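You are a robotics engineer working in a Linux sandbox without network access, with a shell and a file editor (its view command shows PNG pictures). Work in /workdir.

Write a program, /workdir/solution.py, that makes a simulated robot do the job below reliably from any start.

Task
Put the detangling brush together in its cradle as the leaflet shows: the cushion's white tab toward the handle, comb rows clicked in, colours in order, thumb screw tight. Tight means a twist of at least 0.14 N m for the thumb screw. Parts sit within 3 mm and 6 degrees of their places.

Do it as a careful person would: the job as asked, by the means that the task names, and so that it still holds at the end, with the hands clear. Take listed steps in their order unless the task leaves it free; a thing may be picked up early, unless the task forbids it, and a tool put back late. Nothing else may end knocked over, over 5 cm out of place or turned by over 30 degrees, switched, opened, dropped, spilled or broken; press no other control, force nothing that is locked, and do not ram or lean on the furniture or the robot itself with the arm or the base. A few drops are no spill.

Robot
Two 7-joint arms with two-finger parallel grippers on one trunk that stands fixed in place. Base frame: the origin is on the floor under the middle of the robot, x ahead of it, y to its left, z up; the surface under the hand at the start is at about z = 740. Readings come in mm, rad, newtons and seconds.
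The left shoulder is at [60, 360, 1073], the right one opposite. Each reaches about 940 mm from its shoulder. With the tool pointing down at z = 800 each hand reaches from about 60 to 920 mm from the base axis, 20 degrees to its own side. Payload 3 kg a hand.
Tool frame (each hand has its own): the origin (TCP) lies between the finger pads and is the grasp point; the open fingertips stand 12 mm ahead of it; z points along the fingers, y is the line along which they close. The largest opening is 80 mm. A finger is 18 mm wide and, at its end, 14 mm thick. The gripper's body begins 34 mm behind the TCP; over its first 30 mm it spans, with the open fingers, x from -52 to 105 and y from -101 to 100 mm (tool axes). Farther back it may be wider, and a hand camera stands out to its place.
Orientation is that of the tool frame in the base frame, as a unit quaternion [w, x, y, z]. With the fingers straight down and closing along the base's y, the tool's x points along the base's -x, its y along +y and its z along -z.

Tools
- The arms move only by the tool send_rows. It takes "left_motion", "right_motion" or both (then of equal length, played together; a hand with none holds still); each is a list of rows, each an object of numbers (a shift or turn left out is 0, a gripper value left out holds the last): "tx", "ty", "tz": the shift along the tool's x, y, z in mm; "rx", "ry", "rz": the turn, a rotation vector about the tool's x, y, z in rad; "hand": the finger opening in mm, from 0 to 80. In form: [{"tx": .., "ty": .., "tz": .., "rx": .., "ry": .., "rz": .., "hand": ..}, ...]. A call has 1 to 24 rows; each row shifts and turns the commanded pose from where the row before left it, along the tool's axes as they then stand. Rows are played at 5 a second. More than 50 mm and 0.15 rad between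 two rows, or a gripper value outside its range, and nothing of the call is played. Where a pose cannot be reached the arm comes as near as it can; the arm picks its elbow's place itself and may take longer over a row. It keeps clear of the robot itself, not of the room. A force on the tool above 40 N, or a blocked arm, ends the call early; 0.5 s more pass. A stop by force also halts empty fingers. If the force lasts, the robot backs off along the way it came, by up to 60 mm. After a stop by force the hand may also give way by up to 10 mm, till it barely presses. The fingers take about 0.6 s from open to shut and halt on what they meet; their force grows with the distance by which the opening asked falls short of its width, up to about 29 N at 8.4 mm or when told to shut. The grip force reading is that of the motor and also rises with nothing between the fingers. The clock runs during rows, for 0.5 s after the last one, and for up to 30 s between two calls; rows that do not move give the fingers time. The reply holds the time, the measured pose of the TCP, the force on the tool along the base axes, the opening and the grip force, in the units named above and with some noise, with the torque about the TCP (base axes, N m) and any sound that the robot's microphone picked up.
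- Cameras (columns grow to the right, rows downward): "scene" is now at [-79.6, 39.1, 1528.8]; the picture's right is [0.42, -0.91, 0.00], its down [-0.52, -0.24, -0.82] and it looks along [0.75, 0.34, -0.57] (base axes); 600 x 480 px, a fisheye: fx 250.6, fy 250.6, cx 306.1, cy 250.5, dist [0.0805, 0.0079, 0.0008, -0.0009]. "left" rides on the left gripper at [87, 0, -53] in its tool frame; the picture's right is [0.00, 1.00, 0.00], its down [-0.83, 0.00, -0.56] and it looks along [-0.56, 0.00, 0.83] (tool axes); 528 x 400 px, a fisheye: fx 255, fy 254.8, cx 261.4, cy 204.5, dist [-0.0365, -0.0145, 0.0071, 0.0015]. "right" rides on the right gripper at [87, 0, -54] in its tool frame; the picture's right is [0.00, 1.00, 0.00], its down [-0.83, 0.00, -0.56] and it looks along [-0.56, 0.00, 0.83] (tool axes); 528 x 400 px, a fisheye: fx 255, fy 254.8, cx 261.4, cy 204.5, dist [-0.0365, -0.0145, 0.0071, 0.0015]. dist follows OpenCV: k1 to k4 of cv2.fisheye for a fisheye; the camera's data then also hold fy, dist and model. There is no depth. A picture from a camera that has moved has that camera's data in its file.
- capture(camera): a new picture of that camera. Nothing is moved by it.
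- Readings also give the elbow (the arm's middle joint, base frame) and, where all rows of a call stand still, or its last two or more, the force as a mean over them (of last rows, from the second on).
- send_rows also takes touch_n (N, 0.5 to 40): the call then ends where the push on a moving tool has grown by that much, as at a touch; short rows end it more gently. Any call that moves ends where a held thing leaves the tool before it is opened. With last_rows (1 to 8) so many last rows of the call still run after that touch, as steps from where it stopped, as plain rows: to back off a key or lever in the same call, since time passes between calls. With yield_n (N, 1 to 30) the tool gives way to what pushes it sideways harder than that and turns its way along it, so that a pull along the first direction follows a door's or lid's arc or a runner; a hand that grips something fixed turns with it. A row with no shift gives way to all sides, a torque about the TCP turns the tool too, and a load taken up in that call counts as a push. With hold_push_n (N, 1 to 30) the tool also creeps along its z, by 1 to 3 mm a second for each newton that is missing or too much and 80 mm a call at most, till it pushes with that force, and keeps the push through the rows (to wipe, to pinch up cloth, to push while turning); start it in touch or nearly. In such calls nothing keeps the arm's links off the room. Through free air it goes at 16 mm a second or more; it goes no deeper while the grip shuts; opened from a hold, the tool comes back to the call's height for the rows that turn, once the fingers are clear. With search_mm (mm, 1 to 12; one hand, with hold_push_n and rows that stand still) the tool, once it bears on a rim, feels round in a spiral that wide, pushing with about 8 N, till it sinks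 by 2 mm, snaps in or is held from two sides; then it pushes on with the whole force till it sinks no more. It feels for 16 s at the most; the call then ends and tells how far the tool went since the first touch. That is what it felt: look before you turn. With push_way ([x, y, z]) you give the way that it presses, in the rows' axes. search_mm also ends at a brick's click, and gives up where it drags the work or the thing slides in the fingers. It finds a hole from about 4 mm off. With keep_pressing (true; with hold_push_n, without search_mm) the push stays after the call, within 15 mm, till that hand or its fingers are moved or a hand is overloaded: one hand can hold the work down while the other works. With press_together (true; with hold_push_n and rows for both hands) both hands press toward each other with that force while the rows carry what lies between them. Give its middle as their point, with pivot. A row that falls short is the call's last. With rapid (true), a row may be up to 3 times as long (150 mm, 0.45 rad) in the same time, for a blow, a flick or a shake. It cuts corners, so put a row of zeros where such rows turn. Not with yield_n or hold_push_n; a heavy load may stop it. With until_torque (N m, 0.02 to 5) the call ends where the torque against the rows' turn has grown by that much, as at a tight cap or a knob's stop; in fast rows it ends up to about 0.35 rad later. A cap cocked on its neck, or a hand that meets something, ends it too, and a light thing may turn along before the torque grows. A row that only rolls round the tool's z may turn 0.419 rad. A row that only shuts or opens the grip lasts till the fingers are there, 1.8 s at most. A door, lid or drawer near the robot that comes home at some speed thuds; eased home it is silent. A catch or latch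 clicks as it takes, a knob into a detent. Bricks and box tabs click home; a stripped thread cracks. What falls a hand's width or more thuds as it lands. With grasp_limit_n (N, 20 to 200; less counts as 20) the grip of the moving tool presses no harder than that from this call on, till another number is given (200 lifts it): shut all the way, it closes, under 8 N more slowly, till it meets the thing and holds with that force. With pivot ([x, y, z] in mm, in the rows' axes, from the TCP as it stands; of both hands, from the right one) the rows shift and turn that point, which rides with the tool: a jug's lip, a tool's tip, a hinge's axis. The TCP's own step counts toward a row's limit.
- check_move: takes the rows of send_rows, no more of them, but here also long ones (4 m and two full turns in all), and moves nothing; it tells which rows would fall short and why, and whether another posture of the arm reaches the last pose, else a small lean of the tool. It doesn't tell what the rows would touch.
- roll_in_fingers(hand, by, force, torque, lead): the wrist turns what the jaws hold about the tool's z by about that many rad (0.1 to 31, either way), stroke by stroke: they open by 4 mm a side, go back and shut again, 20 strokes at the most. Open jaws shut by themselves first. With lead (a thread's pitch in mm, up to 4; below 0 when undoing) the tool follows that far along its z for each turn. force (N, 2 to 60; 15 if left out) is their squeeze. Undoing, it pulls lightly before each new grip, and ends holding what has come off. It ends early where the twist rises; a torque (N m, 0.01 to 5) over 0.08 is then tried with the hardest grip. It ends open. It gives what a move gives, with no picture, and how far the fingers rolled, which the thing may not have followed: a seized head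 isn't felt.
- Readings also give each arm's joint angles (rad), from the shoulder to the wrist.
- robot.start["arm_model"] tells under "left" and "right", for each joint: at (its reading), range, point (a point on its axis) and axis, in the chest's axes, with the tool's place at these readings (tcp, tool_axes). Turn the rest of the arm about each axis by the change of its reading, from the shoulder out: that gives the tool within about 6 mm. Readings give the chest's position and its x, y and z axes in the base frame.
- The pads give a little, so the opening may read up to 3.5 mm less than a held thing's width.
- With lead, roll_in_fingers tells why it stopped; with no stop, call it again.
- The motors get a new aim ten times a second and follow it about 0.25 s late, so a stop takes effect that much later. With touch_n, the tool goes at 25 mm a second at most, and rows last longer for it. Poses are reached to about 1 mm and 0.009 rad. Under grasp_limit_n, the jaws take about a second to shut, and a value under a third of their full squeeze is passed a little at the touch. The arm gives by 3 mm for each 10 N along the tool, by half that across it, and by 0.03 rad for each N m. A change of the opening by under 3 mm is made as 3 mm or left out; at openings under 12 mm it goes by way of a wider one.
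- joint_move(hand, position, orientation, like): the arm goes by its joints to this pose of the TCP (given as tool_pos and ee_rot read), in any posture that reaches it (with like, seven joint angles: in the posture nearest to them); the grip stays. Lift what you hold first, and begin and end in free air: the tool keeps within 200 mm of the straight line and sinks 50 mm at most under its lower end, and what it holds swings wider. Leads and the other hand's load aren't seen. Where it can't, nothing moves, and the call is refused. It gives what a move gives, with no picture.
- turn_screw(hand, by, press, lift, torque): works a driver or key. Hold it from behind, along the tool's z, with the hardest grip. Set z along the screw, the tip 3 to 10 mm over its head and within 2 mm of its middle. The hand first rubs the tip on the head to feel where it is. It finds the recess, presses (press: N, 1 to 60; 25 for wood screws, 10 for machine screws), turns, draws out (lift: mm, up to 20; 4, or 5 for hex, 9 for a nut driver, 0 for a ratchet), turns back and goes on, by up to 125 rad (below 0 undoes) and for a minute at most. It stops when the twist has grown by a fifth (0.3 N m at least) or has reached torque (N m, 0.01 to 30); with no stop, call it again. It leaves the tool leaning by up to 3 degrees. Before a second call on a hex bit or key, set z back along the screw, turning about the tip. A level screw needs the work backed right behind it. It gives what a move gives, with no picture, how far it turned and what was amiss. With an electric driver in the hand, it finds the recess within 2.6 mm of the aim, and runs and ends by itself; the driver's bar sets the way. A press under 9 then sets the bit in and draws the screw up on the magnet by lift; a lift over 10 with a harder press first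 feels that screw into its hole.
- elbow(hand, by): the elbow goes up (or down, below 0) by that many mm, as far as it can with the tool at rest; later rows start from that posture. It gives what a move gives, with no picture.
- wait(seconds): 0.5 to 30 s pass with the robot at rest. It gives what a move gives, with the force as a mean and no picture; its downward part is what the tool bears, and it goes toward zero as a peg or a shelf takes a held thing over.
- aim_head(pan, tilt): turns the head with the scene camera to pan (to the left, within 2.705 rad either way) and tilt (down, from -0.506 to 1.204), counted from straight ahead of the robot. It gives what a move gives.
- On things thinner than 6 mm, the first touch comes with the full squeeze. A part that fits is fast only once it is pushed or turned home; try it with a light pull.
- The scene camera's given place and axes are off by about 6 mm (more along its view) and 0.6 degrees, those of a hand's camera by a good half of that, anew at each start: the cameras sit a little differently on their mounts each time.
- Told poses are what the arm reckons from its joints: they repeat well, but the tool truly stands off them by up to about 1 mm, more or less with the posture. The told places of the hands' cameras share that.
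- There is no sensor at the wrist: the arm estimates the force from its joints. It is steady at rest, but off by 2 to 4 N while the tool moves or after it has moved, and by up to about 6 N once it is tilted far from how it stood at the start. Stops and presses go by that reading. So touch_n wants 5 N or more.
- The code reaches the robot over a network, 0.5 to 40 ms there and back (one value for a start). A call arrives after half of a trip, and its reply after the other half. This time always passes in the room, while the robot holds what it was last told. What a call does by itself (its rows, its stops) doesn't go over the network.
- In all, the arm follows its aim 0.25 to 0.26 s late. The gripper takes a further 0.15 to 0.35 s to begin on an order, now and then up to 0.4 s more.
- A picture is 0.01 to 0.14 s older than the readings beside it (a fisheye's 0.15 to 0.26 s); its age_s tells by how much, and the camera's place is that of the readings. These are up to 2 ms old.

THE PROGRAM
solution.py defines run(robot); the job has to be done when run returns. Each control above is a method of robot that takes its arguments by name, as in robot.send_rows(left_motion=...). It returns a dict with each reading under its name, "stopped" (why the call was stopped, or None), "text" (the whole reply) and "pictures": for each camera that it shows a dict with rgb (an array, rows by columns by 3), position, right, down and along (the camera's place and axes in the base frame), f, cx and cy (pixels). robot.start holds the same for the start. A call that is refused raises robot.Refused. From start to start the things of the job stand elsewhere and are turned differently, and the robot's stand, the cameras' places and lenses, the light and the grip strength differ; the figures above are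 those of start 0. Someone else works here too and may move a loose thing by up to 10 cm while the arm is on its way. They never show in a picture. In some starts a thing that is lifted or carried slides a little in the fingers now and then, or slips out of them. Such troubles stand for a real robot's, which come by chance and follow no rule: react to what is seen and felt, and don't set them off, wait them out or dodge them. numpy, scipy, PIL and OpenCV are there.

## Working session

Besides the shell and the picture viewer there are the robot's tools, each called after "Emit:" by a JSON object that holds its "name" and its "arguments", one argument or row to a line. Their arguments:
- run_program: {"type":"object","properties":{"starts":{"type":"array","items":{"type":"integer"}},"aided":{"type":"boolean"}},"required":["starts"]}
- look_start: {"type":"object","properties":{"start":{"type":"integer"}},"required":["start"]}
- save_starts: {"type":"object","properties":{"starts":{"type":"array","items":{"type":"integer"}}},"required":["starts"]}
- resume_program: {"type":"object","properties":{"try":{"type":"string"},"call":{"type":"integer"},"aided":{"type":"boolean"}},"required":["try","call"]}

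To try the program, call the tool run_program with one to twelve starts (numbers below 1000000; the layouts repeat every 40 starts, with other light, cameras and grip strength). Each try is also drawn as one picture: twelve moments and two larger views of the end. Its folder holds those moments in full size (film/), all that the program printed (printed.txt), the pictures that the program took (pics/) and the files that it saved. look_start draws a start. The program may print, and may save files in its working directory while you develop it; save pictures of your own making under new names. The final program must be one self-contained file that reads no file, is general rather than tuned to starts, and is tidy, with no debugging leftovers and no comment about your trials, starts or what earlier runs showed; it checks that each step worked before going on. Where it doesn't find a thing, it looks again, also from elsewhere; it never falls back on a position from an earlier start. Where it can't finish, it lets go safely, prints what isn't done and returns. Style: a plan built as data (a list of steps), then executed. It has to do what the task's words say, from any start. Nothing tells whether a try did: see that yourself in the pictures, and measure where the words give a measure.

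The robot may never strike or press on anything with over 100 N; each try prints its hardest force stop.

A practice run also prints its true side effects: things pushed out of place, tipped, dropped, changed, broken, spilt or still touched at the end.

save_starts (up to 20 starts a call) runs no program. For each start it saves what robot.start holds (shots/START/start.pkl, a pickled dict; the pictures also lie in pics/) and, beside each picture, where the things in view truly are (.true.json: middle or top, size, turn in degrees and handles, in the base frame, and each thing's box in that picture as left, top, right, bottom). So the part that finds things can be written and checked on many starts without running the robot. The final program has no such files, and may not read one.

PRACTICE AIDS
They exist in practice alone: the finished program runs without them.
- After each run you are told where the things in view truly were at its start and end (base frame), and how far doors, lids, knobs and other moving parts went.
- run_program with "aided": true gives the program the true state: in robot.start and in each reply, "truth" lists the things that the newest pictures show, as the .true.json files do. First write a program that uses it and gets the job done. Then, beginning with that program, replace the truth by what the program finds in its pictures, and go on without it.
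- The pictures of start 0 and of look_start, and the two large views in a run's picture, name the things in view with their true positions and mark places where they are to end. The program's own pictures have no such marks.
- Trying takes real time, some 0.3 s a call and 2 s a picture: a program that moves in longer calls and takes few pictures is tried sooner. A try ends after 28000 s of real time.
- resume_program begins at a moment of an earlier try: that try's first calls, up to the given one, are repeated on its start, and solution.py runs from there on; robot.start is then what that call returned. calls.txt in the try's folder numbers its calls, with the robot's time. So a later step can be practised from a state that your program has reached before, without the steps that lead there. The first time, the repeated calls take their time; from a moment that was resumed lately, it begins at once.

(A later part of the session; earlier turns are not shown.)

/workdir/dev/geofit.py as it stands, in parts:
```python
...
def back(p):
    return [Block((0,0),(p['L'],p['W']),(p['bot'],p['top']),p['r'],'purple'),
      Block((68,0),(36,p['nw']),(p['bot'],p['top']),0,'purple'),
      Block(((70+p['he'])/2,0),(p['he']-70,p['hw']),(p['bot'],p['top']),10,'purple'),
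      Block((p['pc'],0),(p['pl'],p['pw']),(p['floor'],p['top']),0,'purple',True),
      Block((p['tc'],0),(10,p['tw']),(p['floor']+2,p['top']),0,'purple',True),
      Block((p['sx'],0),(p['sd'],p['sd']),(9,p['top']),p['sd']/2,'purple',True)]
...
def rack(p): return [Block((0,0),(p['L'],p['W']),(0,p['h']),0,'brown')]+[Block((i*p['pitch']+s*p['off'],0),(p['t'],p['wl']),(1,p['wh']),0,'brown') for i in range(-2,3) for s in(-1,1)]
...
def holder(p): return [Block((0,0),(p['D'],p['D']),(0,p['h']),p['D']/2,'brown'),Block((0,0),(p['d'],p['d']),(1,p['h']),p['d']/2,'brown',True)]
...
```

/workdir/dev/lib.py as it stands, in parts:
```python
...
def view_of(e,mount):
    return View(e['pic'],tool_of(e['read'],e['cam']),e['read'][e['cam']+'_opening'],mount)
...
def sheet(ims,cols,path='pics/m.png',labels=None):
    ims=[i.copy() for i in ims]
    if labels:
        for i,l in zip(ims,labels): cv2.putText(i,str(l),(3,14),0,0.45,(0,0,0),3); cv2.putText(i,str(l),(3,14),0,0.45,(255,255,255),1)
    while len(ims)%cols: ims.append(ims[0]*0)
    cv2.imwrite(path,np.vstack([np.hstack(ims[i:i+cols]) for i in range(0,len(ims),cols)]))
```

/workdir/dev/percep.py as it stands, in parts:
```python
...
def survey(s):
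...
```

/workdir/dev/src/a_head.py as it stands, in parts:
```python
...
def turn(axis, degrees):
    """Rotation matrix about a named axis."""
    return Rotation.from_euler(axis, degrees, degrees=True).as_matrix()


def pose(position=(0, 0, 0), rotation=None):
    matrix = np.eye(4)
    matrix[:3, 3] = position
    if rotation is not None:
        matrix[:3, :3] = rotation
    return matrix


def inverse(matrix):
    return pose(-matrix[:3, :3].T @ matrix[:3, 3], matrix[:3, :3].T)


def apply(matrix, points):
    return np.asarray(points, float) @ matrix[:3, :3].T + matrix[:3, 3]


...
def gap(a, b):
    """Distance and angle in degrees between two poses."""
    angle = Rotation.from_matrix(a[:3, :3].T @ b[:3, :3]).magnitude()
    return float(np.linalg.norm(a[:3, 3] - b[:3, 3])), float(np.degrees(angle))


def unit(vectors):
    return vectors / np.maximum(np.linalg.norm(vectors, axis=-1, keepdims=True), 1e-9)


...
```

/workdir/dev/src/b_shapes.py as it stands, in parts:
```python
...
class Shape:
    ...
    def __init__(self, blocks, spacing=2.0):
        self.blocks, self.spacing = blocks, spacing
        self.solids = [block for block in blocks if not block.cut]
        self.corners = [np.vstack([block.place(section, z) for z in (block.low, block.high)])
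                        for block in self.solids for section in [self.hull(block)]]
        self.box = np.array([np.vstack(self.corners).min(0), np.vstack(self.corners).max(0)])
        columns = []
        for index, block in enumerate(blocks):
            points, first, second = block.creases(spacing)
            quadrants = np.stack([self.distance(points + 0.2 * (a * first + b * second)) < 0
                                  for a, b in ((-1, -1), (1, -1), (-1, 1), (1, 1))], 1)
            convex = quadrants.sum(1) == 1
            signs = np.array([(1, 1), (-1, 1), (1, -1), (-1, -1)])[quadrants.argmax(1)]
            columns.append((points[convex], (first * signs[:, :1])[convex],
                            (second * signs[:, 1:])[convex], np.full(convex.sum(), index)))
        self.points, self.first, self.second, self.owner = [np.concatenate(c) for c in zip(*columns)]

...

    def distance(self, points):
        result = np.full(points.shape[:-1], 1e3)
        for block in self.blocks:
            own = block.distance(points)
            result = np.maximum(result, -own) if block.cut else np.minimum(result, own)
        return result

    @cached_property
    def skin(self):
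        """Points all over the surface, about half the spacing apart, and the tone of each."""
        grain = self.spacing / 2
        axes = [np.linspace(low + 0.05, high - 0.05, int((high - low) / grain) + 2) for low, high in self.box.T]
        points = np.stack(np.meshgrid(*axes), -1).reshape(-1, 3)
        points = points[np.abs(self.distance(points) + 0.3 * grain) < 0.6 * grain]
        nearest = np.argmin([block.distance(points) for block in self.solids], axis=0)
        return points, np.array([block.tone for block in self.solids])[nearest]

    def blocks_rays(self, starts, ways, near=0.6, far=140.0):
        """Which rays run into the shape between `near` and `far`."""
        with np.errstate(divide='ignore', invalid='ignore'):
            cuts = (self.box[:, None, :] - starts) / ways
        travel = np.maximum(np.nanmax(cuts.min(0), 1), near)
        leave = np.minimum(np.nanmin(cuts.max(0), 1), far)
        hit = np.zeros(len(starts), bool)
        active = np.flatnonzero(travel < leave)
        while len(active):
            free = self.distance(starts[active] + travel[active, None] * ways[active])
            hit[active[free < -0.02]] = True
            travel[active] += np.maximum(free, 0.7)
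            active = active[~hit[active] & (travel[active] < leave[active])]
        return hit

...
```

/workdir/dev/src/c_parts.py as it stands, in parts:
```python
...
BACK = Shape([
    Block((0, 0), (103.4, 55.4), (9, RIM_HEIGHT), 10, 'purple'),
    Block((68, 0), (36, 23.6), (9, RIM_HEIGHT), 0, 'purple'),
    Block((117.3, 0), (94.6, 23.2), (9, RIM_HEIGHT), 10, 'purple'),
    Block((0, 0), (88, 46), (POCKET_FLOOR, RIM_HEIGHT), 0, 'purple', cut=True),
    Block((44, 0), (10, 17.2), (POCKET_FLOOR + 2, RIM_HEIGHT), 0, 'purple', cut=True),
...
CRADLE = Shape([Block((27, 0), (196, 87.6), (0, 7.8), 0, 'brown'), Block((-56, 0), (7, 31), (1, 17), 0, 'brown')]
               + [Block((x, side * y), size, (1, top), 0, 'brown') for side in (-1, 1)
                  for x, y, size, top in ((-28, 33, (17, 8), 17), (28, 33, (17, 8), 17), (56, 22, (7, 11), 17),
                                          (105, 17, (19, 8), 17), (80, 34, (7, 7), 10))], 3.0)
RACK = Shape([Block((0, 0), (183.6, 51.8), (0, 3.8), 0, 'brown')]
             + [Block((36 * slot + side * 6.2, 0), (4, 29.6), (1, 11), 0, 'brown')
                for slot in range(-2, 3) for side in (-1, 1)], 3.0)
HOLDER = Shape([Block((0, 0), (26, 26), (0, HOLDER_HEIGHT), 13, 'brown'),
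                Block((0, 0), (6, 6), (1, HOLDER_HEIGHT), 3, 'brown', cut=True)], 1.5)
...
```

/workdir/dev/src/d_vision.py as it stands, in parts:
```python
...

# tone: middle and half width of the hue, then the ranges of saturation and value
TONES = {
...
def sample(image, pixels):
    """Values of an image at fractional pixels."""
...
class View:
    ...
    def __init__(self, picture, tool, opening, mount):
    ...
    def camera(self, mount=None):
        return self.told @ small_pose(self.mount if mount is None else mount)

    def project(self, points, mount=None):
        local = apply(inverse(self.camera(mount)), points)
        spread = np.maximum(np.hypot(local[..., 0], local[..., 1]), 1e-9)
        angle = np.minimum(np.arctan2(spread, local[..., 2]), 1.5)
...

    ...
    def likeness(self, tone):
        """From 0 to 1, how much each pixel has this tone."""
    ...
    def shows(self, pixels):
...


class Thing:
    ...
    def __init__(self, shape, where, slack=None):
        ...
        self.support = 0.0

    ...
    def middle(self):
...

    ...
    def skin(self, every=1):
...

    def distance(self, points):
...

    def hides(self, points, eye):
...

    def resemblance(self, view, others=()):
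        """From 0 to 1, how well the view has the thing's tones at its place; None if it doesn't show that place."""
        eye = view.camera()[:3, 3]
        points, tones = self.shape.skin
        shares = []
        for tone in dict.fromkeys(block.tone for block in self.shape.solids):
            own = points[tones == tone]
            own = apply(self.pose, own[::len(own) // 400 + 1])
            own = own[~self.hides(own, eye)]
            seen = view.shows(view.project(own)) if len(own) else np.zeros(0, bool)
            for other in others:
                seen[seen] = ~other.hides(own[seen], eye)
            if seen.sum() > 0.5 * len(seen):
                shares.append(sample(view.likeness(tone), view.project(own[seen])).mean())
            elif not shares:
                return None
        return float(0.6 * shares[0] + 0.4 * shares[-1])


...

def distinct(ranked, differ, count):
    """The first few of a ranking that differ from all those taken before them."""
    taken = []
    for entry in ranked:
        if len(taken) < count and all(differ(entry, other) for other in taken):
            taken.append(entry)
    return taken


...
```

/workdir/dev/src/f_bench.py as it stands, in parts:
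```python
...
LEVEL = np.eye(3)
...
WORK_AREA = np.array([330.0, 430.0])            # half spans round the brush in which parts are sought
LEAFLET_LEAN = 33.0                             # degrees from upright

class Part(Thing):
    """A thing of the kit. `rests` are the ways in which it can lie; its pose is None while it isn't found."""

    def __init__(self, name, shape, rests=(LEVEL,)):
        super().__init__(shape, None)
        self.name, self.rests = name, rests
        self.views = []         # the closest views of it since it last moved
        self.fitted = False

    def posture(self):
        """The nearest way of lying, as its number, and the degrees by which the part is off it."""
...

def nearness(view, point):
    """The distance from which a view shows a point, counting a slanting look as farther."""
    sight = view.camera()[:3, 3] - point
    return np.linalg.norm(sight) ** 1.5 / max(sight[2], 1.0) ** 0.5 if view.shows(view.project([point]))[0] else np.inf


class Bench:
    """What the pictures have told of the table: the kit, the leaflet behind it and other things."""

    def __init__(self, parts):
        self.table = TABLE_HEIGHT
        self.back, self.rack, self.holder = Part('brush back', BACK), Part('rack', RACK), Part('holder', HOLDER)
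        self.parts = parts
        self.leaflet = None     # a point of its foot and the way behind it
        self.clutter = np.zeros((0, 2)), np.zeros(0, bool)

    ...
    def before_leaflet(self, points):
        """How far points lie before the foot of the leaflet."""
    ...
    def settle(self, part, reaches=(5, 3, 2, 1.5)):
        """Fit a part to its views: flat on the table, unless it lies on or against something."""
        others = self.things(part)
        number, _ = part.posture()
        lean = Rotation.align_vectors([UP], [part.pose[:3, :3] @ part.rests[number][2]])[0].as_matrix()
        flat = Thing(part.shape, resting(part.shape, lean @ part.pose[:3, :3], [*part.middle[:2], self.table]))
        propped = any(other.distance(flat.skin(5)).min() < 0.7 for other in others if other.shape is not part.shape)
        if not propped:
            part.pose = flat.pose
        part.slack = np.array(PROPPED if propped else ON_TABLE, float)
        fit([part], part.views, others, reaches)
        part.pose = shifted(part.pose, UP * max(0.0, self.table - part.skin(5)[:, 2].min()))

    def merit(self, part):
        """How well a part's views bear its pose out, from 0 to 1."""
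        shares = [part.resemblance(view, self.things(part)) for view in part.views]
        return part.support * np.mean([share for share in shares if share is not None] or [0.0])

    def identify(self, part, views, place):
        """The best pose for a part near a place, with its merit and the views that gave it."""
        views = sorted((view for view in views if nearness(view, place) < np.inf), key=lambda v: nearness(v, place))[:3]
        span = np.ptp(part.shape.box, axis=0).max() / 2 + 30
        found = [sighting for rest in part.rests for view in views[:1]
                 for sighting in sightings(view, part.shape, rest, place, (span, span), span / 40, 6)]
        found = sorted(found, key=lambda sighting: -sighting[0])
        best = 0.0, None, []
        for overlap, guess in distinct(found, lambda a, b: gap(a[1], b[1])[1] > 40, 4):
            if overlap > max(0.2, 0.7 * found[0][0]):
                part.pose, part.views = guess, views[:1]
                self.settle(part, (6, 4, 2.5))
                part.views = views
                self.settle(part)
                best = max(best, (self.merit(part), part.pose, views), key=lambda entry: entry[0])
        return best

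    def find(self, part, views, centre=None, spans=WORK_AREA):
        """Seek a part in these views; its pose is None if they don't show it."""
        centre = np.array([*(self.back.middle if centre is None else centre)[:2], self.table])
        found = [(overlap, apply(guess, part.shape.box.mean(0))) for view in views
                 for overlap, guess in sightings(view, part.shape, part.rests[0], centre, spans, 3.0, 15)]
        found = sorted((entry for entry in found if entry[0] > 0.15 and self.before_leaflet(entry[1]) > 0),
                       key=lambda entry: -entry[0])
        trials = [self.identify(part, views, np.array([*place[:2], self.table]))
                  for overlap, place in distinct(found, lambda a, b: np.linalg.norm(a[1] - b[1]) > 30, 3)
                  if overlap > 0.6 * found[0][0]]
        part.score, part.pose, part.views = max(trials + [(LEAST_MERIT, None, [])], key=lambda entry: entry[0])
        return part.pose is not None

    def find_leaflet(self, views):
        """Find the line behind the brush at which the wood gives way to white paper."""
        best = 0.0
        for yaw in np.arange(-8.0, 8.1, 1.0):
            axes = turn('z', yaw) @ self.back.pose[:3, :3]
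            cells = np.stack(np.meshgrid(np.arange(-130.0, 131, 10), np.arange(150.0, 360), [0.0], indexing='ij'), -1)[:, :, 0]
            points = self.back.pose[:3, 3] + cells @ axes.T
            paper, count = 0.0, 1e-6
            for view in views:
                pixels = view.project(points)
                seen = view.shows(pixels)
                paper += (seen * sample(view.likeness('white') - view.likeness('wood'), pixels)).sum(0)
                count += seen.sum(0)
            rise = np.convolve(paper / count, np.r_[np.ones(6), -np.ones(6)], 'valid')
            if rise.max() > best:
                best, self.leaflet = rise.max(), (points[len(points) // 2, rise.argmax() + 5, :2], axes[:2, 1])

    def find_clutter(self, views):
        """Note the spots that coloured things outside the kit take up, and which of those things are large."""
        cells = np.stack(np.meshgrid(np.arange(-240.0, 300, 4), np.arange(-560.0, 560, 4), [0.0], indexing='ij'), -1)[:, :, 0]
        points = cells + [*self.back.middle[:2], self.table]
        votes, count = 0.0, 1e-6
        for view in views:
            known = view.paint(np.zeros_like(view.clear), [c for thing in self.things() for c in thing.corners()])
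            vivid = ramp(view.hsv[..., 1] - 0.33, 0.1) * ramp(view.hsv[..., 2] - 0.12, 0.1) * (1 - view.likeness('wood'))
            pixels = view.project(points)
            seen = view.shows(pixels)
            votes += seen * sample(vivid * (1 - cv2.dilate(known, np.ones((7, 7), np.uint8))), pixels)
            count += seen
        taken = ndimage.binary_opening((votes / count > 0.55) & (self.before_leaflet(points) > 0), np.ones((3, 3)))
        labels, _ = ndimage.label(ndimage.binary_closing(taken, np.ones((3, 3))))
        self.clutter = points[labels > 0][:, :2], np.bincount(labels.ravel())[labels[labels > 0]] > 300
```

View /workdir/pics/m.png

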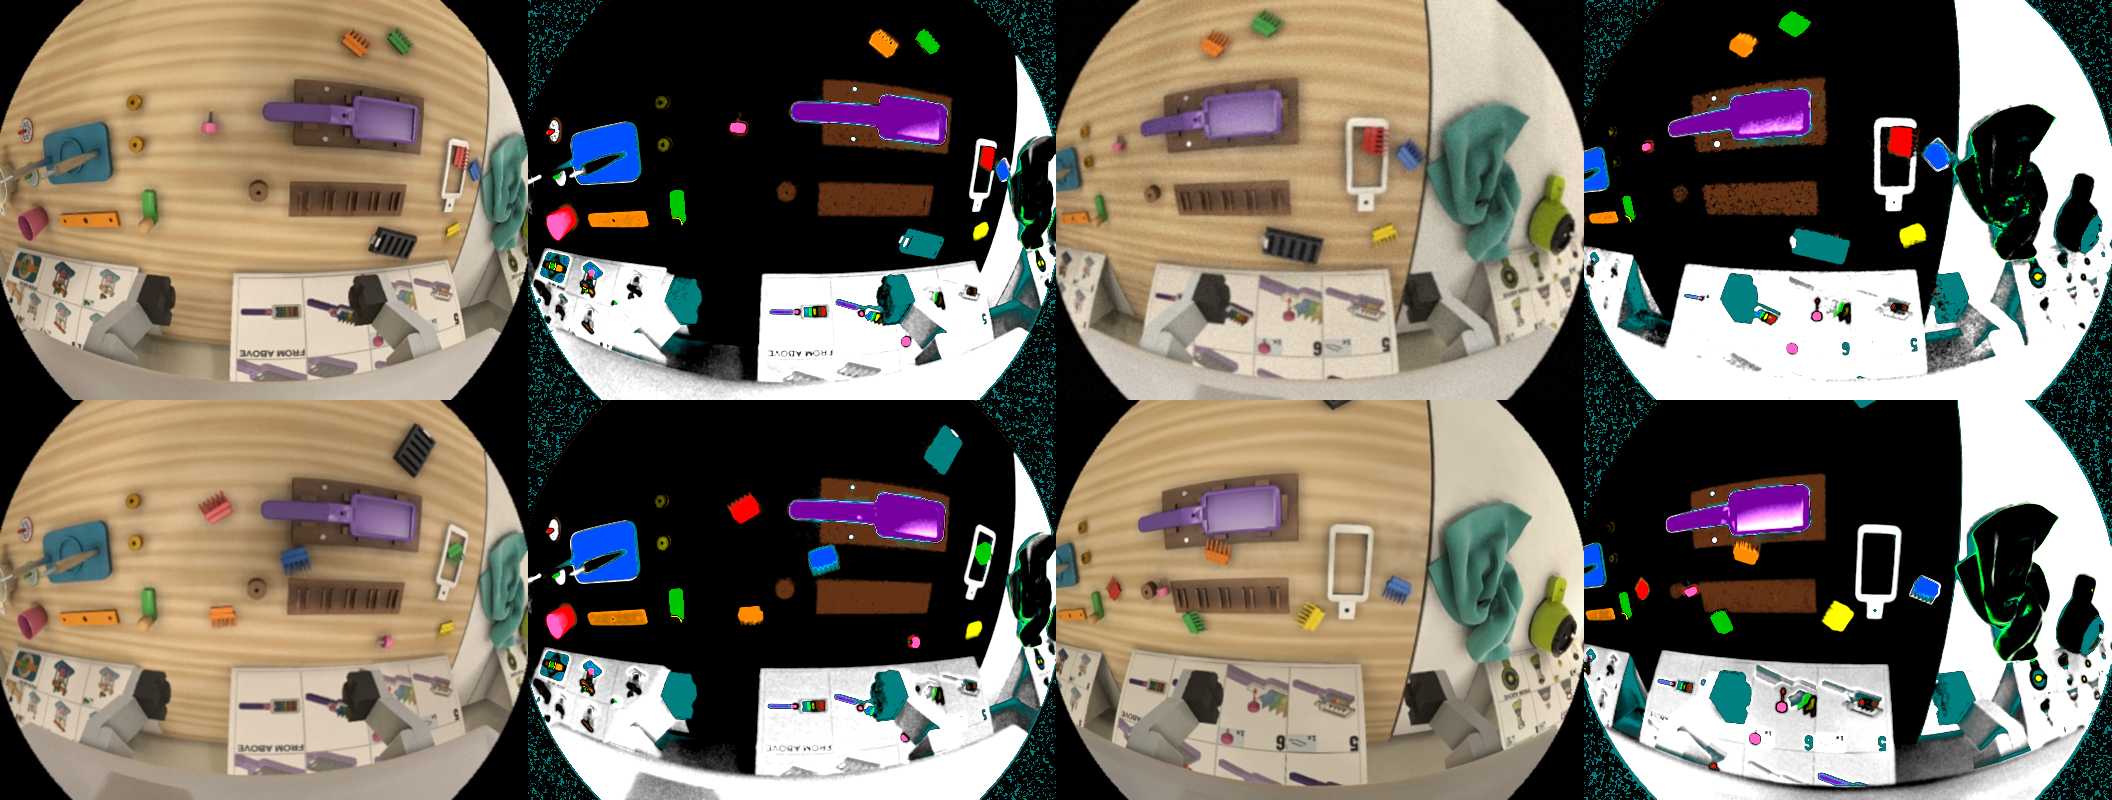

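```bash
cd /workdir; python3 - <<'EOF'
p='dev/src/d_vision.py'; s=open(p).read()
old=s[s.index('    def resemblance('):s.index('def distinct')]
new='''    def overlap(self, view):
        """From 0 to 1, how well the outline covers a patch of the thing's tone; None if it is out of view."""
        pixels = view.project(apply(self.pose, self.shape.body))
        if view.shows(pixels).mean() < 0.6:
            return None
        scale = view.lens['f'] / np.linalg.norm(view.camera()[:3, 3] - self.middle)
        inside, band = stamp(pixels[:, ::-1], view.clear.shape, self.shape.spacing / 2 * scale, BAND * scale)
        like = view.likeness(self.shape.tone) * view.clear
        return float((like * inside).sum() / ((inside * view.clear).sum() + (like * band).sum()))

    def marks(self, view):
        """From 0 to 1, how well the view shows the thing's pieces of another tone where they should be."""
        points, tones = self.shape.skin
        marked = tones != self.shape.tone
        if not marked.any():
            return 0.0
        points = apply(self.pose, points[marked])
        pixels = view.project(points[~self.hides(points, view.camera()[:3, 3])])
        return float((sample(view.likeness(tones[marked][0]), pixels) * view.shows(pixels)).sum() / (len(pixels) + 20))


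def stamp(spots, size, spacing, width):
    """Masks of the area that these spots dot and of a band round it."""
    spots = np.round(spots).astype(int)
    spots = spots[((spots >= 0) & (spots < size)).all(1)]
    inside = np.zeros(size, np.uint8)
    inside[spots[:, 0], spots[:, 1]] = 1
    close, wide = (np.ones((2 * round(reach) + 1,) * 2, np.uint8) for reach in (spacing / 2 + 0.2, width))
    inside = cv2.morphologyEx(inside, cv2.MORPH_CLOSE, close)
    return inside.astype(np.float32), (cv2.dilate(inside, wide) - inside).astype(np.float32)


def resting(shape, rotation, place):
    """The pose of a shape that is turned so and lies with its middle over a place on a surface."""
    lowest = (np.vstack(shape.corners) @ rotation[2]).min()
    return pose([*(place[:2] - (rotation @ shape.box.mean(0))[:2]), place[2] - lowest], rotation)


def sightings(view, shape, rest, centre, spans, grain, turns):
    """Slide and turn a shape's outline over the surface at `centre`: (overlap, pose), the best first."""
    points = apply(resting(shape, rest, np.zeros(3)), shape.body)
    level = points[:, 2].mean()
    cells = lattice(*[np.arange(-span, span, grain) for span in spans], level)
    pixels = view.project(centre + cells)
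    like = sample(view.likeness(shape.tone), pixels) * view.shows(pixels)
    if like.sum() * grain ** 2 < 80:
        return []
    sight = view.camera()[:3, 3] - centre
    parallax = (level - points[:, 2:]) * sight[:2] / sight[2]
    size = int((np.linalg.norm(points[:, :2], axis=1).max() + np.abs(parallax).max() + BAND) / grain) + 1
    found = []
    for yaw in range(0, 360, turns):
        spots = (points[:, :2] @ turn('z', yaw)[:2, :2].T + parallax) / grain + size
        inside, band = stamp(spots, (2 * size + 1,) * 2, shape.spacing / 2 / grain, BAND / grain)
        covered, spilt = (cv2.filter2D(like, -1, mask, borderType=cv2.BORDER_CONSTANT) for mask in (inside, band))
        overlap = covered / (inside.sum() + spilt)
        for _ in range(3):
            best = np.unravel_index(overlap.argmax(), overlap.shape)
            found.append((float(overlap[best]), resting(shape, turn('z', yaw) @ rest, centre + cells[best] * (1, 1, 0))))
            cv2.circle(overlap, tuple(map(int, best[::-1])), size, 0, -1)
    return ranked(found)


def ranked(entries):
    return sorted(entries, key=lambda entry: -entry[0])


'''
s=s.replace(old,new)
s=s.replace('''def distinct(ranked, differ''','''def distinct(entries, differ''').replace("for entry in ranked:","for entry in ranked(entries):").replace("The first few of a ranking that differ from all those taken before them.","The best few entries that differ from all better ones.")
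s=s.replace("# tone: middle and half","BAND = 10.0                                 # width of the border round a thing that should not have its tone\n\n# tone: middle and half")
open(p,'w').write(s)
p='dev/src/a_head.py'; s=open(p).read()
s=s.replace('''def unit(vectors):''','''def lattice(xs, ys, z):
    """A level grid of points."""
    return np.stack(np.meshgrid(xs, ys, [z], indexing='ij'), -1)[:, :, 0].astype(float)


def unit(vectors):''')
open(p,'w').write(s)
p='dev/src/b_shapes.py'; s=open(p).read()
s=s.replace('''    def blocks_rays(self, starts''','''    @cached_property
    def body(self):
        """The points of the surface that have the main tone."""
        points, tones = self.skin
        return points[tones == self.tone]

    def blocks_rays(self, starts''')
s=s.replace("self.blocks, self.spacing = blocks, spacing","self.blocks, self.spacing, self.tone = blocks, spacing, blocks[0].tone")
open(p,'w').write(s)
p='dev/src/f_bench.py'; s=open(p).read()
old=s[s.index('    def merit('):s.index('    def find_leaflet')]
new='''    def identify(self, part, views, place):
        """The likeliest pose of a part near a place: its overlap, the pose and the views that gave it."""
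        views = closest(views, place)
        if not views:
            return 0.0, None, []
        span = np.ptp(part.shape.box, axis=0).max() / 2 + 30
        found = ranked(sighting for rest in part.rests
                       for sighting in sightings(views[0], part.shape, rest, place, (span, span), span / 40, 6))
        count = 5 if nearness(views[0], place) < CLOSE else 2
        trials = [(0.0, 0.0, None, [])]
        for overlap, guess in distinct(found, lambda a, b: gap(a[1], b[1])[1] > 40, count):
            if overlap > max(0.25, 0.7 * found[0][0]):
                part.pose, part.views = guess, views[:1]
                self.settle(part, (6, 4, 2.5))
                part.views = views
                self.settle(part)
                overlap = np.mean([share for share in map(part.overlap, views) if share is not None] or [0.0])
                trials.append((overlap + part.support + 0.5 * part.marks(views[0]), overlap, part.pose, views))
        return ranked(trials)[0][1:]

    def find(self, part, views, centre=None, spans=WORK_AREA):
        """Seek a part in these views; its pose is None if they don't show it."""
        centre = np.array([*(self.back.middle if centre is None else centre)[:2], self.table + part.raised])
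        found = ranked((overlap, np.append(apply(guess, part.shape.box.mean(0))[:2], centre[2])) for view in views
                       for overlap, guess in sightings(view, part.shape, part.rests[0], centre, spans, 3.0, 15)
                       if overlap > 0.2 and self.before_leaflet(guess[:3, 3]) > 0)
        trials = [self.identify(part, views, place)
                  for overlap, place in distinct(found, lambda a, b: np.linalg.norm(a[1] - b[1]) > 30, 3)
                  if overlap > 0.7 * found[0][0]]
        part.score, part.pose, part.views = ranked(trials + [(LEAST_OVERLAP, None, [])])[0]
        return part.pose is not None

'''
s=s.replace(old,new)
s=s.replace("def __init__(self, name, shape, rests=(LEVEL,)):","def __init__(self, name, shape, rests=(LEVEL,), raised=0.0):").replace("self.name, self.rests = name, rests","self.name, self.rests, self.raised = name, rests, raised")
s=s.replace("Part('brush back', BACK), Part('rack', RACK), Part('holder', HOLDER)","Part('brush back', BACK, raised=9.0), Part('rack', RACK), Part('holder', HOLDER)")
s=s.replace("[*part.middle[:2], self.table]))","[*part.middle[:2], self.table + part.raised]))")
s=s.replace('''class Bench:''','''def closest(views, point):
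    """The three views that show a point best, less those that are much worse than the first."""
    views = sorted(views, key=lambda view: nearness(view, point))[:3]
    return [view for view in views if nearness(view, point) < 2.5 * nearness(views[0], point)]


class Bench:''')
s=s.replace("LEAFLET_LEAN =","CLOSE = 260.0                                   # nearness from which a view shows how a part lies\nLEAST_OVERLAP = 0.4\nLEAFLET_LEAN =")
s=s.replace("cells = np.stack(np.meshgrid(np.arange(-130.0, 131, 10), np.arange(150.0, 360), [0.0], indexing='ij'), -1)[:, :, 0]\n            points = self.back.pose[:3, 3] + cells @ axes.T","points = self.back.pose[:3, 3] + lattice(np.arange(-130, 131, 10), np.arange(150, 360), 0) @ axes.T")
s=s.replace("cells = np.stack(np.meshgrid(np.arange(-240.0, 300, 4), np.arange(-560.0, 560, 4), [0.0], indexing='ij'), -1)[:, :, 0]\n        points = cells + [*self.back.middle[:2], self.table]","points = lattice(np.arange(-240, 300, 4), np.arange(-560, 560, 4), 0) + [*self.back.middle[:2], self.table]")
s=s.replace("for other in others if other.shape is not part.shape)","for other in others if other.shape is not CRADLE or part is not self.back)")
open(p,'w').write(s)
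EOF
sed -i '/^LEAST_MERIT/d' dev/src/c_parts.py; sed -i 's/^import sys,time; sys.path.insert(0,.dev.)/&\nimport numpy as np; np.set_printoptions(suppress=True)/' dev/percep.py
(python3 dev/percep.py 10 5 2 > /tmp/a.txt &  python3 dev/percep.py 11 19 26 > /tmp/b.txt; wait); cat /tmp/a.txt /tmp/b.txt
```

```text
10 back [ 1.5 -1.5 -0. ] 0.87 t 0.7 right [ 0.7 -1.1  0.5] 0.83 [-0.3 -0.2 -2. ] left [-0.1  0.1  0.1] 0.81 [ 0.5  0.4 -2.6] leaf 4.2 0.0 -90.0 t 1.7
   rack [ 34.5 119.2  -0.5] 0.79   holder [113.4 -30.1   0.8] 0.54
   brush cushio [0.7 0.7 0.1] 0.77 sup 0.82 0 0 0 yaw 0
   red comb row [-0.3  1.  -2.9] 0.74 sup 0.4 0 90 75 yaw 179
   orange comb  [ 0.2 -1.4  0.1] 0.61 sup 0.3 0 90 90 yaw -178
   yellow comb  [-0.4  1.3  0.1] 0.79 sup 0.41 0 90 90 yaw 180
   green comb r [ 0.8 -0.4  0.1] 0.8 sup 0.41 0 90 90 yaw 179
   blue comb ro [-0.8  1.1  0.1] 0.67 sup 0.25 0 90 90 yaw -180
   brush frame  [114.7 121.3  -0. ] 0.69 sup 0.17 0 0 0 yaw 179
   thumb screw  [-0.1 -0.9 -0.6] 0.55 sup 0.6 0 90 90 yaw 180
   t 18.0
5 back [ 1.6  1.2 -0. ] 0.75 t 0.7 right [ 0.3 -0.2 -0.4] 0.82 [-3.3 -2.6 -2.8] left [ 0.1  0.3 -0.7] 0.85 [2.4 1.7 4. ] leaf 4.8 -1.0 -91.0 t 1.6
   rack [ 35.5 117.5   0.4] 0.81   holder [113.3 -31.    2. ] 0.52
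   brush cushio [-0.3  0.1  0.1] 0.81 sup 0.75 0 0 0 yaw 0
   red comb row [-1.6 -0.9  0.1] 0.65 sup 0.39 0 90 90 yaw 179
   orange comb  [ 1.3  2.6 11.3] 0.49 sup 0.38 2 80 73 yaw -16
   yellow comb  [-1.  -1.2  0.1] 0.82 sup 0.43 0 90 90 yaw -180
   green comb r [-1.7 -1.6  0.3] 0.8 sup 0.28 0 86 88 yaw 104
   blue comb ro [-8.3 -2.7 14.4] 0.55 sup 0.15 2 90 90 yaw 179
   brush frame  [117.1 142.9  -0. ] 0.68 sup 0.0 0 0 0 yaw 1
   thumb screw  [-1.6 -1.1 -0.6] 0.52 sup 0.45 0 90 90 yaw -178
   t 17.2
2 back [ 0.9 -6.2 -0. ] 0.83 t 0.8 right [ 0.6  0.1 -1.6] 0.82 [ 1.8 -0.5 -1.8] left [ 0.  -0.2 -0.6] 0.84 [-3.3  3.6  1.4] leaf 7.1 0.0 -90.0 t 1.7
   rack [ 34.8 119.8   1.5] 0.83   holder [170.  104.2   2.1] 0.57
   brush cushio [ 0.1 -0.3  0.1] 0.84 sup 0.74 0 0 0 yaw 0
   red comb row [2.8 1.5 0.1] 0.67 sup 0.3 0 90 90 yaw -178
   orange comb  [-13.2   3.3  14.4] 0.54 sup 0.37 2 90 90 yaw -176
   yellow comb  [0.4 1.8 0.1] 0.78 sup 0.41 0 90 90 yaw -179
   green comb r [ 0.2  1.4 -2.9] 0.84 sup 0.25 0 90 75 yaw -180
   blue comb ro [-0.   0.7  0.1] 0.64 sup 0.25 0 90 90 yaw 179
   brush frame  [131.5 130.1  -0. ] 0.68 sup 0.09 0 0 0 yaw -170
   thumb screw  [ 1.1  1.  -0.6] 0.53 sup 0.55 0 90 90 yaw 180
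   t 18.9
11 back [ 2.6  1.1 -0. ] 0.89 t 0.7 right [-0.1 -1.1 -0.1] 0.84 [-2.7 -4.2  1.3] left [ 0.4 -0.   0.1] 0.82 [ 2.  -3.2 -0.4] leaf 6.4 0.0 -90.0 t 1.8
   rack [ 34.5 121.    0. ] 0.87   holder [169.5 106.    0.2] 0.64
   brush cushio [ 1.2 -0.3  0.1] 0.86 sup 0.83 0 0 0 yaw 0
   red comb row [ 1.3 -0.5  0.1] 0.71 sup 0.39 0 90 90 yaw 180
   orange comb  [-4.8 -0.5 14.4] 0.6 sup 0.48 2 90 90 yaw 139
   yellow comb  [ 0.3 -0.2  0.1] 0.85 sup 0.42 0 90 90 yaw -180
   green comb r [2.2 0.8 0.1] 0.78 sup 0.29 0 90 90 yaw -180
   blue comb ro [1.6 1.5 9.2] 0.55 sup 0.29 1 0 75 yaw -6
   brush frame  [ 51.5 142.8   0. ] 0.67 sup 0.22 0 0 0 yaw -171
   thumb screw  [ 6.7  4.8 -3.6] 0.56 sup 0.45 0 90 180 yaw -132
   t 18.4
19 back [ 4.7 -2.3 -0. ] 0.78 t 0.6 right [ 0.4 -0.6 -0.5] 0.8 [ 1.6 -1.7 -2.4] left [-0.6 -0.7 -0. ] 0.81 [0.4 0.7 0. ] leaf 6.9 -0.0 -90.0 t 1.6
   rack [ 35.6 119.9   0.6] 0.79   holder [170.7 105.    1.1] 0.55
   brush cushio [ 0.8 -0.   0.1] 0.84 sup 0.76 0 0 0 yaw 0
   red comb row [-1.1 -2.   0.1] 0.69 sup 0.41 0 90 90 yaw -180
   orange comb  [-12.5  -3.1  14.4] 0.55 sup 0.44 2 90 90 yaw 57
   yellow comb  [-0.8 -2.3  0.9] 0.8 sup 0.42 0 82 84 yaw 179
   green comb r [ 1.3 -1.2  0.1] 0.73 sup 0.38 0 90 90 yaw 179
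   blue comb ro None 0.4 sup 0.12   90 yaw 
   brush frame  [ 58.5 157.8  -0. ] 0.67 sup 0.0 0 0 0 yaw 158
   thumb screw  [ 0.9 -2.3 -0.4] 0.73 sup 0.88 2 34 37 yaw -92
   t 16.9
26 back [-2.2 -0.9 -0. ] 0.85 t 1.0 right [-0.1  0.4 -0.4] 0.85 [-1.4  1.2 -1.9] left [0.5 0.1 0. ] 0.84 [1.6 1.4 0.1] leaf 6.4 0.0 -90.0 t 2.0
   rack [ 35.7 119.3   0.2] 0.85   holder [ 64.8 -30.    0.8] 0.53
   brush cushio [ 0.1 -1.   0.1] 0.8 sup 0.93 0 0 0 yaw 0
   red comb row [-6.9 11.1 14.4] 0.55 sup 0.38 2 90 90 yaw 30
   orange comb  [-5.   3.3 14.4] 0.55 sup 0.45 2 90 90 yaw -23
   yellow comb  [ 0.2 -0.   0.1] 0.82 sup 0.36 0 90 90 yaw -180
   green comb r [-5.8  1.7 14.4] 0.62 sup 0.32 2 90 90 yaw 172
   blue comb ro [ -69.7 -622.4    0.1] 0.4 sup 0.17 0 90 90 yaw -58
   brush frame  [ 41.5 111.6  -0. ] 0.68 sup 0.04 0 0 0 yaw -162
   thumb screw  [10.4  9.8 -0.6] 0.44 sup 0.36 0 90 90 yaw 42
   t 19.1
```

```bash
cd /workdir; cat > /tmp/d.py <<'EOF'
import sys; sys.path.insert(0,'dev')
from percep import *
B,L,T,V=survey(10)
p=B.parts[6]; B.find(p,V); print(p.middle,[p.overlap(v) for v in p.views])
ims=[]
for v in p.views:
    im=np.clip(v.rgb[:,:,::-1],0,255).astype(np.uint8).copy()
    px=v.project(p.skin()); 
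    for u,w in px.astype(int): cv2.circle(im,(u,w),0,(0,0,255))
    ims.append(im)
sheet(ims,3)
EOF
python3 /tmp/d.py
```

```text
10 back [ 1.5 -1.5 -0. ] 0.87 t 0.7 right [ 0.7 -1.1  0.5] 0.83 [-0.3 -0.2 -2. ] left [-0.1  0.1  0.1] 0.81 [ 0.5  0.4 -2.6] leaf 4.2 0.0 -90.0 t 1.8
[779.70976767 151.27009427 743.99995877] [0.7487121224403381, 0.659163236618042, 0.6486531496047974]
```

View /workdir/pics/m.png

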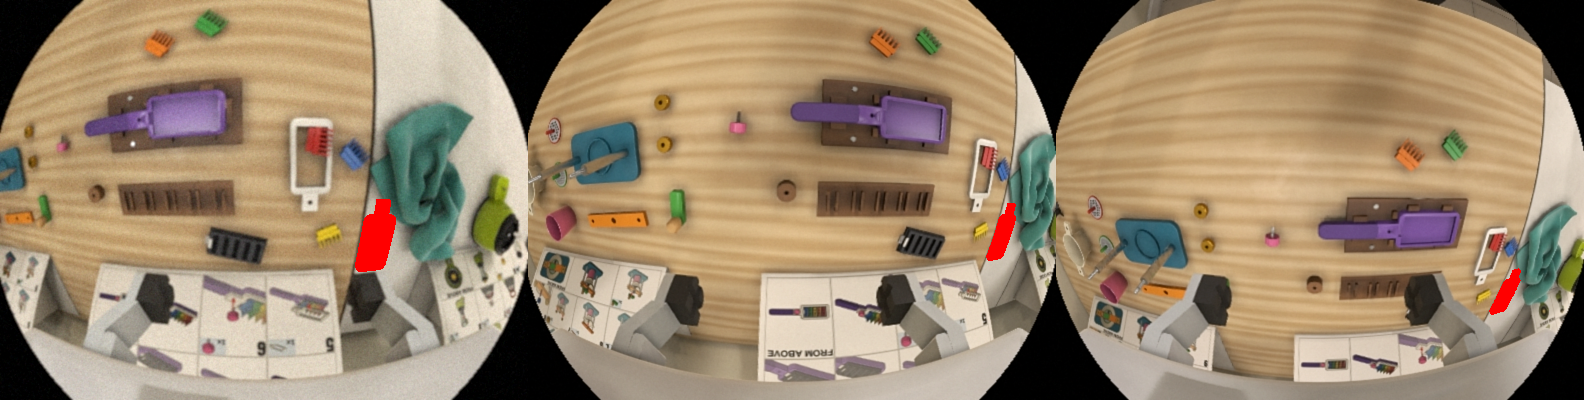

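```bash
cd /workdir; python3 - <<'EOF'
p='dev/src/b_shapes.py'; s=open(p).read()
s=s.replace('''        points = points[np.abs(self.distance(points) + 0.3 * grain) < 0.6 * grain]
''','''        points = points[np.abs(self.distance(points) + grain / 2) < grain / 2]
        slope = np.column_stack([self.distance(points + step) - self.distance(points - step) for step in 0.02 * np.eye(3)])
        points = points - unit(slope) * (self.distance(points)[:, None] + 0.05)
''')
open(p,'w').write(s)
p='dev/src/d_vision.py'; s=open(p).read()
s=s.replace('''        like = view.likeness(self.shape.tone) * view.clear
''','''        band *= 1 - cv2.dilate(inside, np.ones((3, 3), np.uint8), iterations=round(1.5 * scale))
        like = view.likeness(self.shape.tone) * view.clear
''')
s=s.replace("+ (like * band).sum()))","+ 1.5 * (like * band).sum()))")
open(p,'w').write(s)
p='dev/src/f_bench.py'; s=open(p).read()
old=s[s.index('        found = ranked(sighting for rest'):s.index('    def find(self')]
new='''        close = nearness(views[0], place) < CLOSE
        found = ranked((overlap * (0.85 if number else 1.0), guess)
                       for number, rest in enumerate(part.rests if close else part.rests[:2])
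                       for overlap, guess in sightings(views[0], part.shape, rest, place, (span, span), span / 40, 6))
        trials = [(0.0, 0.0, None, [])]
        for overlap, guess in distinct(found, lambda a, b: gap(a[1], b[1])[1] > 40, 5 if close else 2):
            if overlap > max(0.2, 0.7 * found[0][0]):
                part.pose, part.views = guess, views[:1]
                self.settle(part, (6, 4, 2.5))
                part.views = views
                self.settle(part)
                overlap = part.mean_overlap()
                merit = overlap + close * part.support + 0.5 * part.marks(views[0]) - 0.1 * (part.posture()[0] > 0)
                trials.append((merit, overlap, part.pose, views))
        return ranked(trials)[0][1:]

'''
s=s.replace(old,new)
s=s.replace('''

def nearness(''','''
    def mean_overlap(self):
        shares = [(self.overlap(view), nearness(view, self.middle) ** -2) for view in self.views]
        shares = [(share, weight) for share, weight in shares if share is not None]
        return sum(share * weight for share, weight in shares) / (sum(weight for _, weight in shares) + 1e-12)


def nearness(''')
s=s.replace("LEAST_OVERLAP = 0.4","LEAST_OVERLAP = 0.35")
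open(p,'w').write(s)
EOF
cat > dev/percep2.py <<'EOF'
import sys; sys.path.insert(0,'dev')
from percep import *
for s in sys.argv[1:]:
    B,L,T,V=survey(s); t0=time.time(); out=[]
    for p in (B.rack,B.holder):
        ok=B.find(p,V); d=apply(inverse(B.back.pose),p.pose[:3,3])-([35,120,0] if p is B.rack else [170,105,0])
        out.append(f"{p.name} {p.score:.2f}"+(f" !!{d.round(0)}" if np.abs(d).max()>3 else ''))
    for p in B.parts:
        ok=B.find(p,V); t=T[p.name]; d=p.middle-t['centre'] if ok else np.ones(3)*999
        out.append(f"{p.name.replace('brush ','')[:4]} {p.score:.2f}"+(f" !!{d.round(0)}" if np.abs(d).max()>4 else ''))
    B.find_clutter(V); print('   ',' | '.join(out),'t',round(time.time()-t0,1))
    pickle.dump((B.back.pose,B.rack.pose,B.holder.pose,B.leaflet,B.clutter,[(p.pose,[V.index(v) for v in p.views]) for p in B.parts]),open(f'data/{s}.est','wb'))
EOF
(python3 dev/percep2.py 10 5 2 6 9 13 16 > /tmp/a.txt &  python3 dev/percep2.py 11 19 26 23 25 27 39 > /tmp/b.txt; wait); cat /tmp/a.txt /tmp/b.txt
```

```text
10 back [ 1.5 -1.5 -0. ] 0.89 t 0.8 right [ 0.7 -1.1  0.5] 0.83 [-0.3 -0.2 -2. ] left [-0.1  0.1  0.1] 0.81 [ 0.5  0.4 -2.6] leaf 4.2 0.0 -90.0 t 1.8
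    rack 0.81 | holder 0.52 !![ -57. -135.    1.] | cush 0.79 | red  0.82 | oran 0.65 | yell 0.88 | gree 0.84 | blue 0.72 | fram 0.72 | thum 0.61 t 18.4
5 back [ 1.7  1.1 -0. ] 0.77 t 0.7 right [ 0.3 -0.2 -0.4] 0.82 [-3.3 -2.6 -2.8] left [ 0.1  0.3 -0.7] 0.85 [2.4 1.7 4. ] leaf 4.8 -1.0 -91.0 t 1.8
    rack 0.82 | holder 0.50 !![ -57. -136.    2.] | cush 0.84 | red  0.71 | oran 0.69 | yell 0.92 | gree 0.86 | blue 0.61 | fram 0.74 | thum 0.55 t 17.2
2 back [ 0.9 -6.2 -0. ] 0.85 t 0.7 right [ 0.6  0.1 -1.6] 0.82 [ 1.8 -0.5 -1.8] left [ 0.  -0.2 -0.6] 0.84 [-3.3  3.6  1.4] leaf 7.1 0.0 -90.0 t 1.8
    rack 0.86 | holder 0.62 | cush 0.86 | red  0.72 | oran 0.68 | yell 0.86 | gree 0.91 | blue 0.67 | fram 0.70 !![0. 1. 6.] | thum 0.56 t 17.2
6 back [-5.  -7.5 -0. ] 0.81 t 1.2 right [-0.3 -0.6 -0.7] 0.82 [ 2.6  0.8 -3.5] left [-0.   0.4  0.4] 0.87 [ 0.6  1.1 -0.9] leaf 5.1 1.0 -90.0 t 2.2
    rack 0.79 | holder 0.50 !![-106. -136.    1.] | cush 0.84 | red  0.71 | oran 0.43 !![ 135. -129.    0.] | yell 0.92 | gree 0.85 | blue 0.54 !![ -13. -470.   -1.] | fram 0.69 | thum 0.62 t 17.3
9 back [ 1.  -2.1 -0. ] 0.87 t 0.8 right [-0.4 -1.1 -1.2] 0.83 [-1.9 -0.1  0.9] left [-0.5  0.2  0.1] 0.86 [-0.7 -0.8 -3. ] leaf 5.0 1.0 -89.0 t 1.9
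    rack 0.85 | holder 0.58 | cush 0.86 | red  0.56 !![-13.  -4.  12.] | oran 0.80 | yell 0.93 | gree 0.74 | blue 0.38 !![   7. -452.    0.] | fram 0.71 | thum 0.54 !![ 5.  3. -0.] t 17.4
13 back [-1.  -1.6  0. ] 0.84 t 1.2 right [-0.3 -0.1 -0.2] 0.8 [-0.4 -1.5 -6.6] left [-0.4 -0.9 -0. ] 0.85 [ 2.6  1.6 -1.9] leaf 4.2 -0.0 -90.0 t 2.2
    rack 0.87 | holder 0.56 | cush 0.82 | red  0.68 | oran 0.61 | yell 0.88 | gree 0.79 | blue 0.60 | fram 0.65 | thum 0.47 t 16.9
16 back [-0.8  0.2  0. ] 0.84 t 1.2 right [-0.4  0.4 -0.6] 0.81 [ 2.8 -2.9 -1.2] left [0.3 0.  0.4] 0.83 [-0.   2.   1.9] leaf 6.1 0.0 -90.0 t 2.4
    rack 0.76 | holder 0.49 !![ -58. -134.    2.] | cush 0.84 | red  0.74 | oran 0.67 | yell 0.92 | gree 0.84 !![ 6. -2.  1.] | blue 0.65 | fram 0.68 | thum 0.77 t 17.1
11 back [ 2.6  1.1 -0. ] 0.9 t 0.8 right [-0.1 -1.1 -0.1] 0.84 [-2.7 -4.2  1.3] left [ 0.4 -0.   0.1] 0.82 [ 2.  -3.2 -0.4] leaf 6.4 0.0 -90.0 t 1.9
    rack 0.88 | holder 0.66 | cush 0.88 | red  0.76 | oran 0.73 | yell 0.92 | gree 0.83 | blue 0.64 !![1. 1. 9.] | fram 0.77 | thum 0.60 !![ 6.  5. -3.] t 18.1
19 back [ 4.7 -2.3 -0. ] 0.81 t 0.7 right [ 0.4 -0.6 -0.5] 0.8 [ 1.6 -1.7 -2.4] left [-0.6 -0.7 -0. ] 0.81 [0.4 0.7 0. ] leaf 6.9 -0.0 -90.0 t 1.7
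    rack 0.81 | holder 0.60 | cush 0.85 | red  0.75 | oran 0.73 | yell 0.88 | gree 0.80 | blue 0.36 !![ -24. -636.    0.] | fram 0.75 | thum 0.78 !![-7.  1.  6.] t 17.4
26 back [ 1.5 -0.9 -0. ] 0.85 t 0.7 right [-0.1  0.4 -0.4] 0.85 [-1.4  1.2 -1.8] left [0.5 0.1 0. ] 0.84 [1.6 1.4 0.1] leaf 6.3 1.0 -90.0 t 1.8
    rack 0.87 | holder 0.57 | cush 0.82 | red  0.69 | oran 0.70 | yell 0.91 | gree 0.78 | blue 0.37 !![ -70. -622.    0.] | fram 0.62 | thum 0.48 t 17.3
23 back [-3.7 -2.2 -0. ] 0.88 t 0.7 right [-0.3 -1.2 -0.5] 0.84 [0.6 2.5 0.5] left [-0.2  0.5 -0.1] 0.87 [ 5.6  2.5 -7.1] leaf 5.2 1.0 -89.0 t 1.7
    rack 0.81 | holder 0.63 | cush 0.87 | red  0.75 | oran 0.75 !![ 4. -2.  1.] | yell 0.89 | gree 0.83 | blue 0.71 | fram 0.73 | thum 0.58 t 17.8
25 back [-2.3  2.2  0. ] 0.85 t 0.8 right [-0.9  0.1  0.1] 0.73 [-2.5 -1.7  4. ] left [ 0.8 -0.4  0.9] 0.85 [-2.9 -2.1  0.8] leaf 6.6 -1.0 -90.0 t 1.8
    rack 0.89 | holder 0.59 | cush 0.86 | red  0.72 | oran 0.75 | yell 0.92 | gree 0.87 | blue 0.70 | fram 0.60 !![ 1. -1. 10.] | thum 0.67 t 17.3
27 back [-4.4  1.6 -0. ] 0.82 t 0.7 right [-1.   1.1 -0.2] 0.8 [ 1.4 -2.8  1.9] left [-0.7 -0.9  0.1] 0.85 [ 0.8  4.  -1.1] leaf 3.5 0.0 -90.0 t 1.7
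    rack 0.83 | holder 0.55 !![ -59. -135.    2.] | cush 0.86 | red  0.68 | oran 0.74 | yell 0.93 | gree 0.83 | blue 0.50 !![ -10. -437.   -1.] | fram 0.70 | thum 0.35 !![999. 999. 999.] t 16.6
39 back [-7.3  2.6 -0. ] 0.85 t 0.7 right [-0.   0.8  0.3] 0.84 [-1.4  4.6  6.5] left [ 0.  -0.5  0.3] 0.85 [-0.4 -0.8 -3.8] leaf 4.4 -2.0 -92.0 t 1.8
    rack 0.87 | holder 0.62 | cush 0.87 | red  0.90 | oran 0.74 | yell 0.89 | gree 0.86 | blue 0.67 | fram 0.70 | thum 0.59 t 17.6
```

```bash
cd /workdir; cat > /tmp/d.py <<'EOF'
import sys; sys.path.insert(0,'dev')
from lib import *
ims=[];lab=[]
for s,n,tone in ((6,'orange comb row','orange'),(6,'blue comb row','blue'),(9,'blue comb row','blue'),(19,'blue comb row','blue'),(26,'blue comb row','blue'),(27,'blue comb row','blue'),(27,'thumb screw','pink'),(9,'red comb row','red')):
    D=pickle.load(open(f'data/{s}.pkl','rb')); c=np.array(D['truth'][n]['centre'])
    V=closest([view_of(e,np.zeros(6)) for e in D['log'] if e['tag']=='over'],c)[:2]
    for v in V:
        u,w=v.project([c])[0].astype(int); sl=np.s_[max(w-30,0):w+30,max(u-30,0):u+30]
        a=np.clip(v.rgb[sl][:,:,::-1],0,255).astype(np.uint8); b=np.dstack([(v.likeness(tone)[sl]*255).astype(np.uint8)]*3)
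        ims+=[cv2.resize(x,(180,180),interpolation=cv2.INTER_NEAREST) for x in (a,b)]; lab+=[f'{s} {tone}',str(v.hsv[w,u].round(2))]
sheet(ims,8,labels=lab)
EOF
python3 /tmp/d.py
```

```text
(no output)
```

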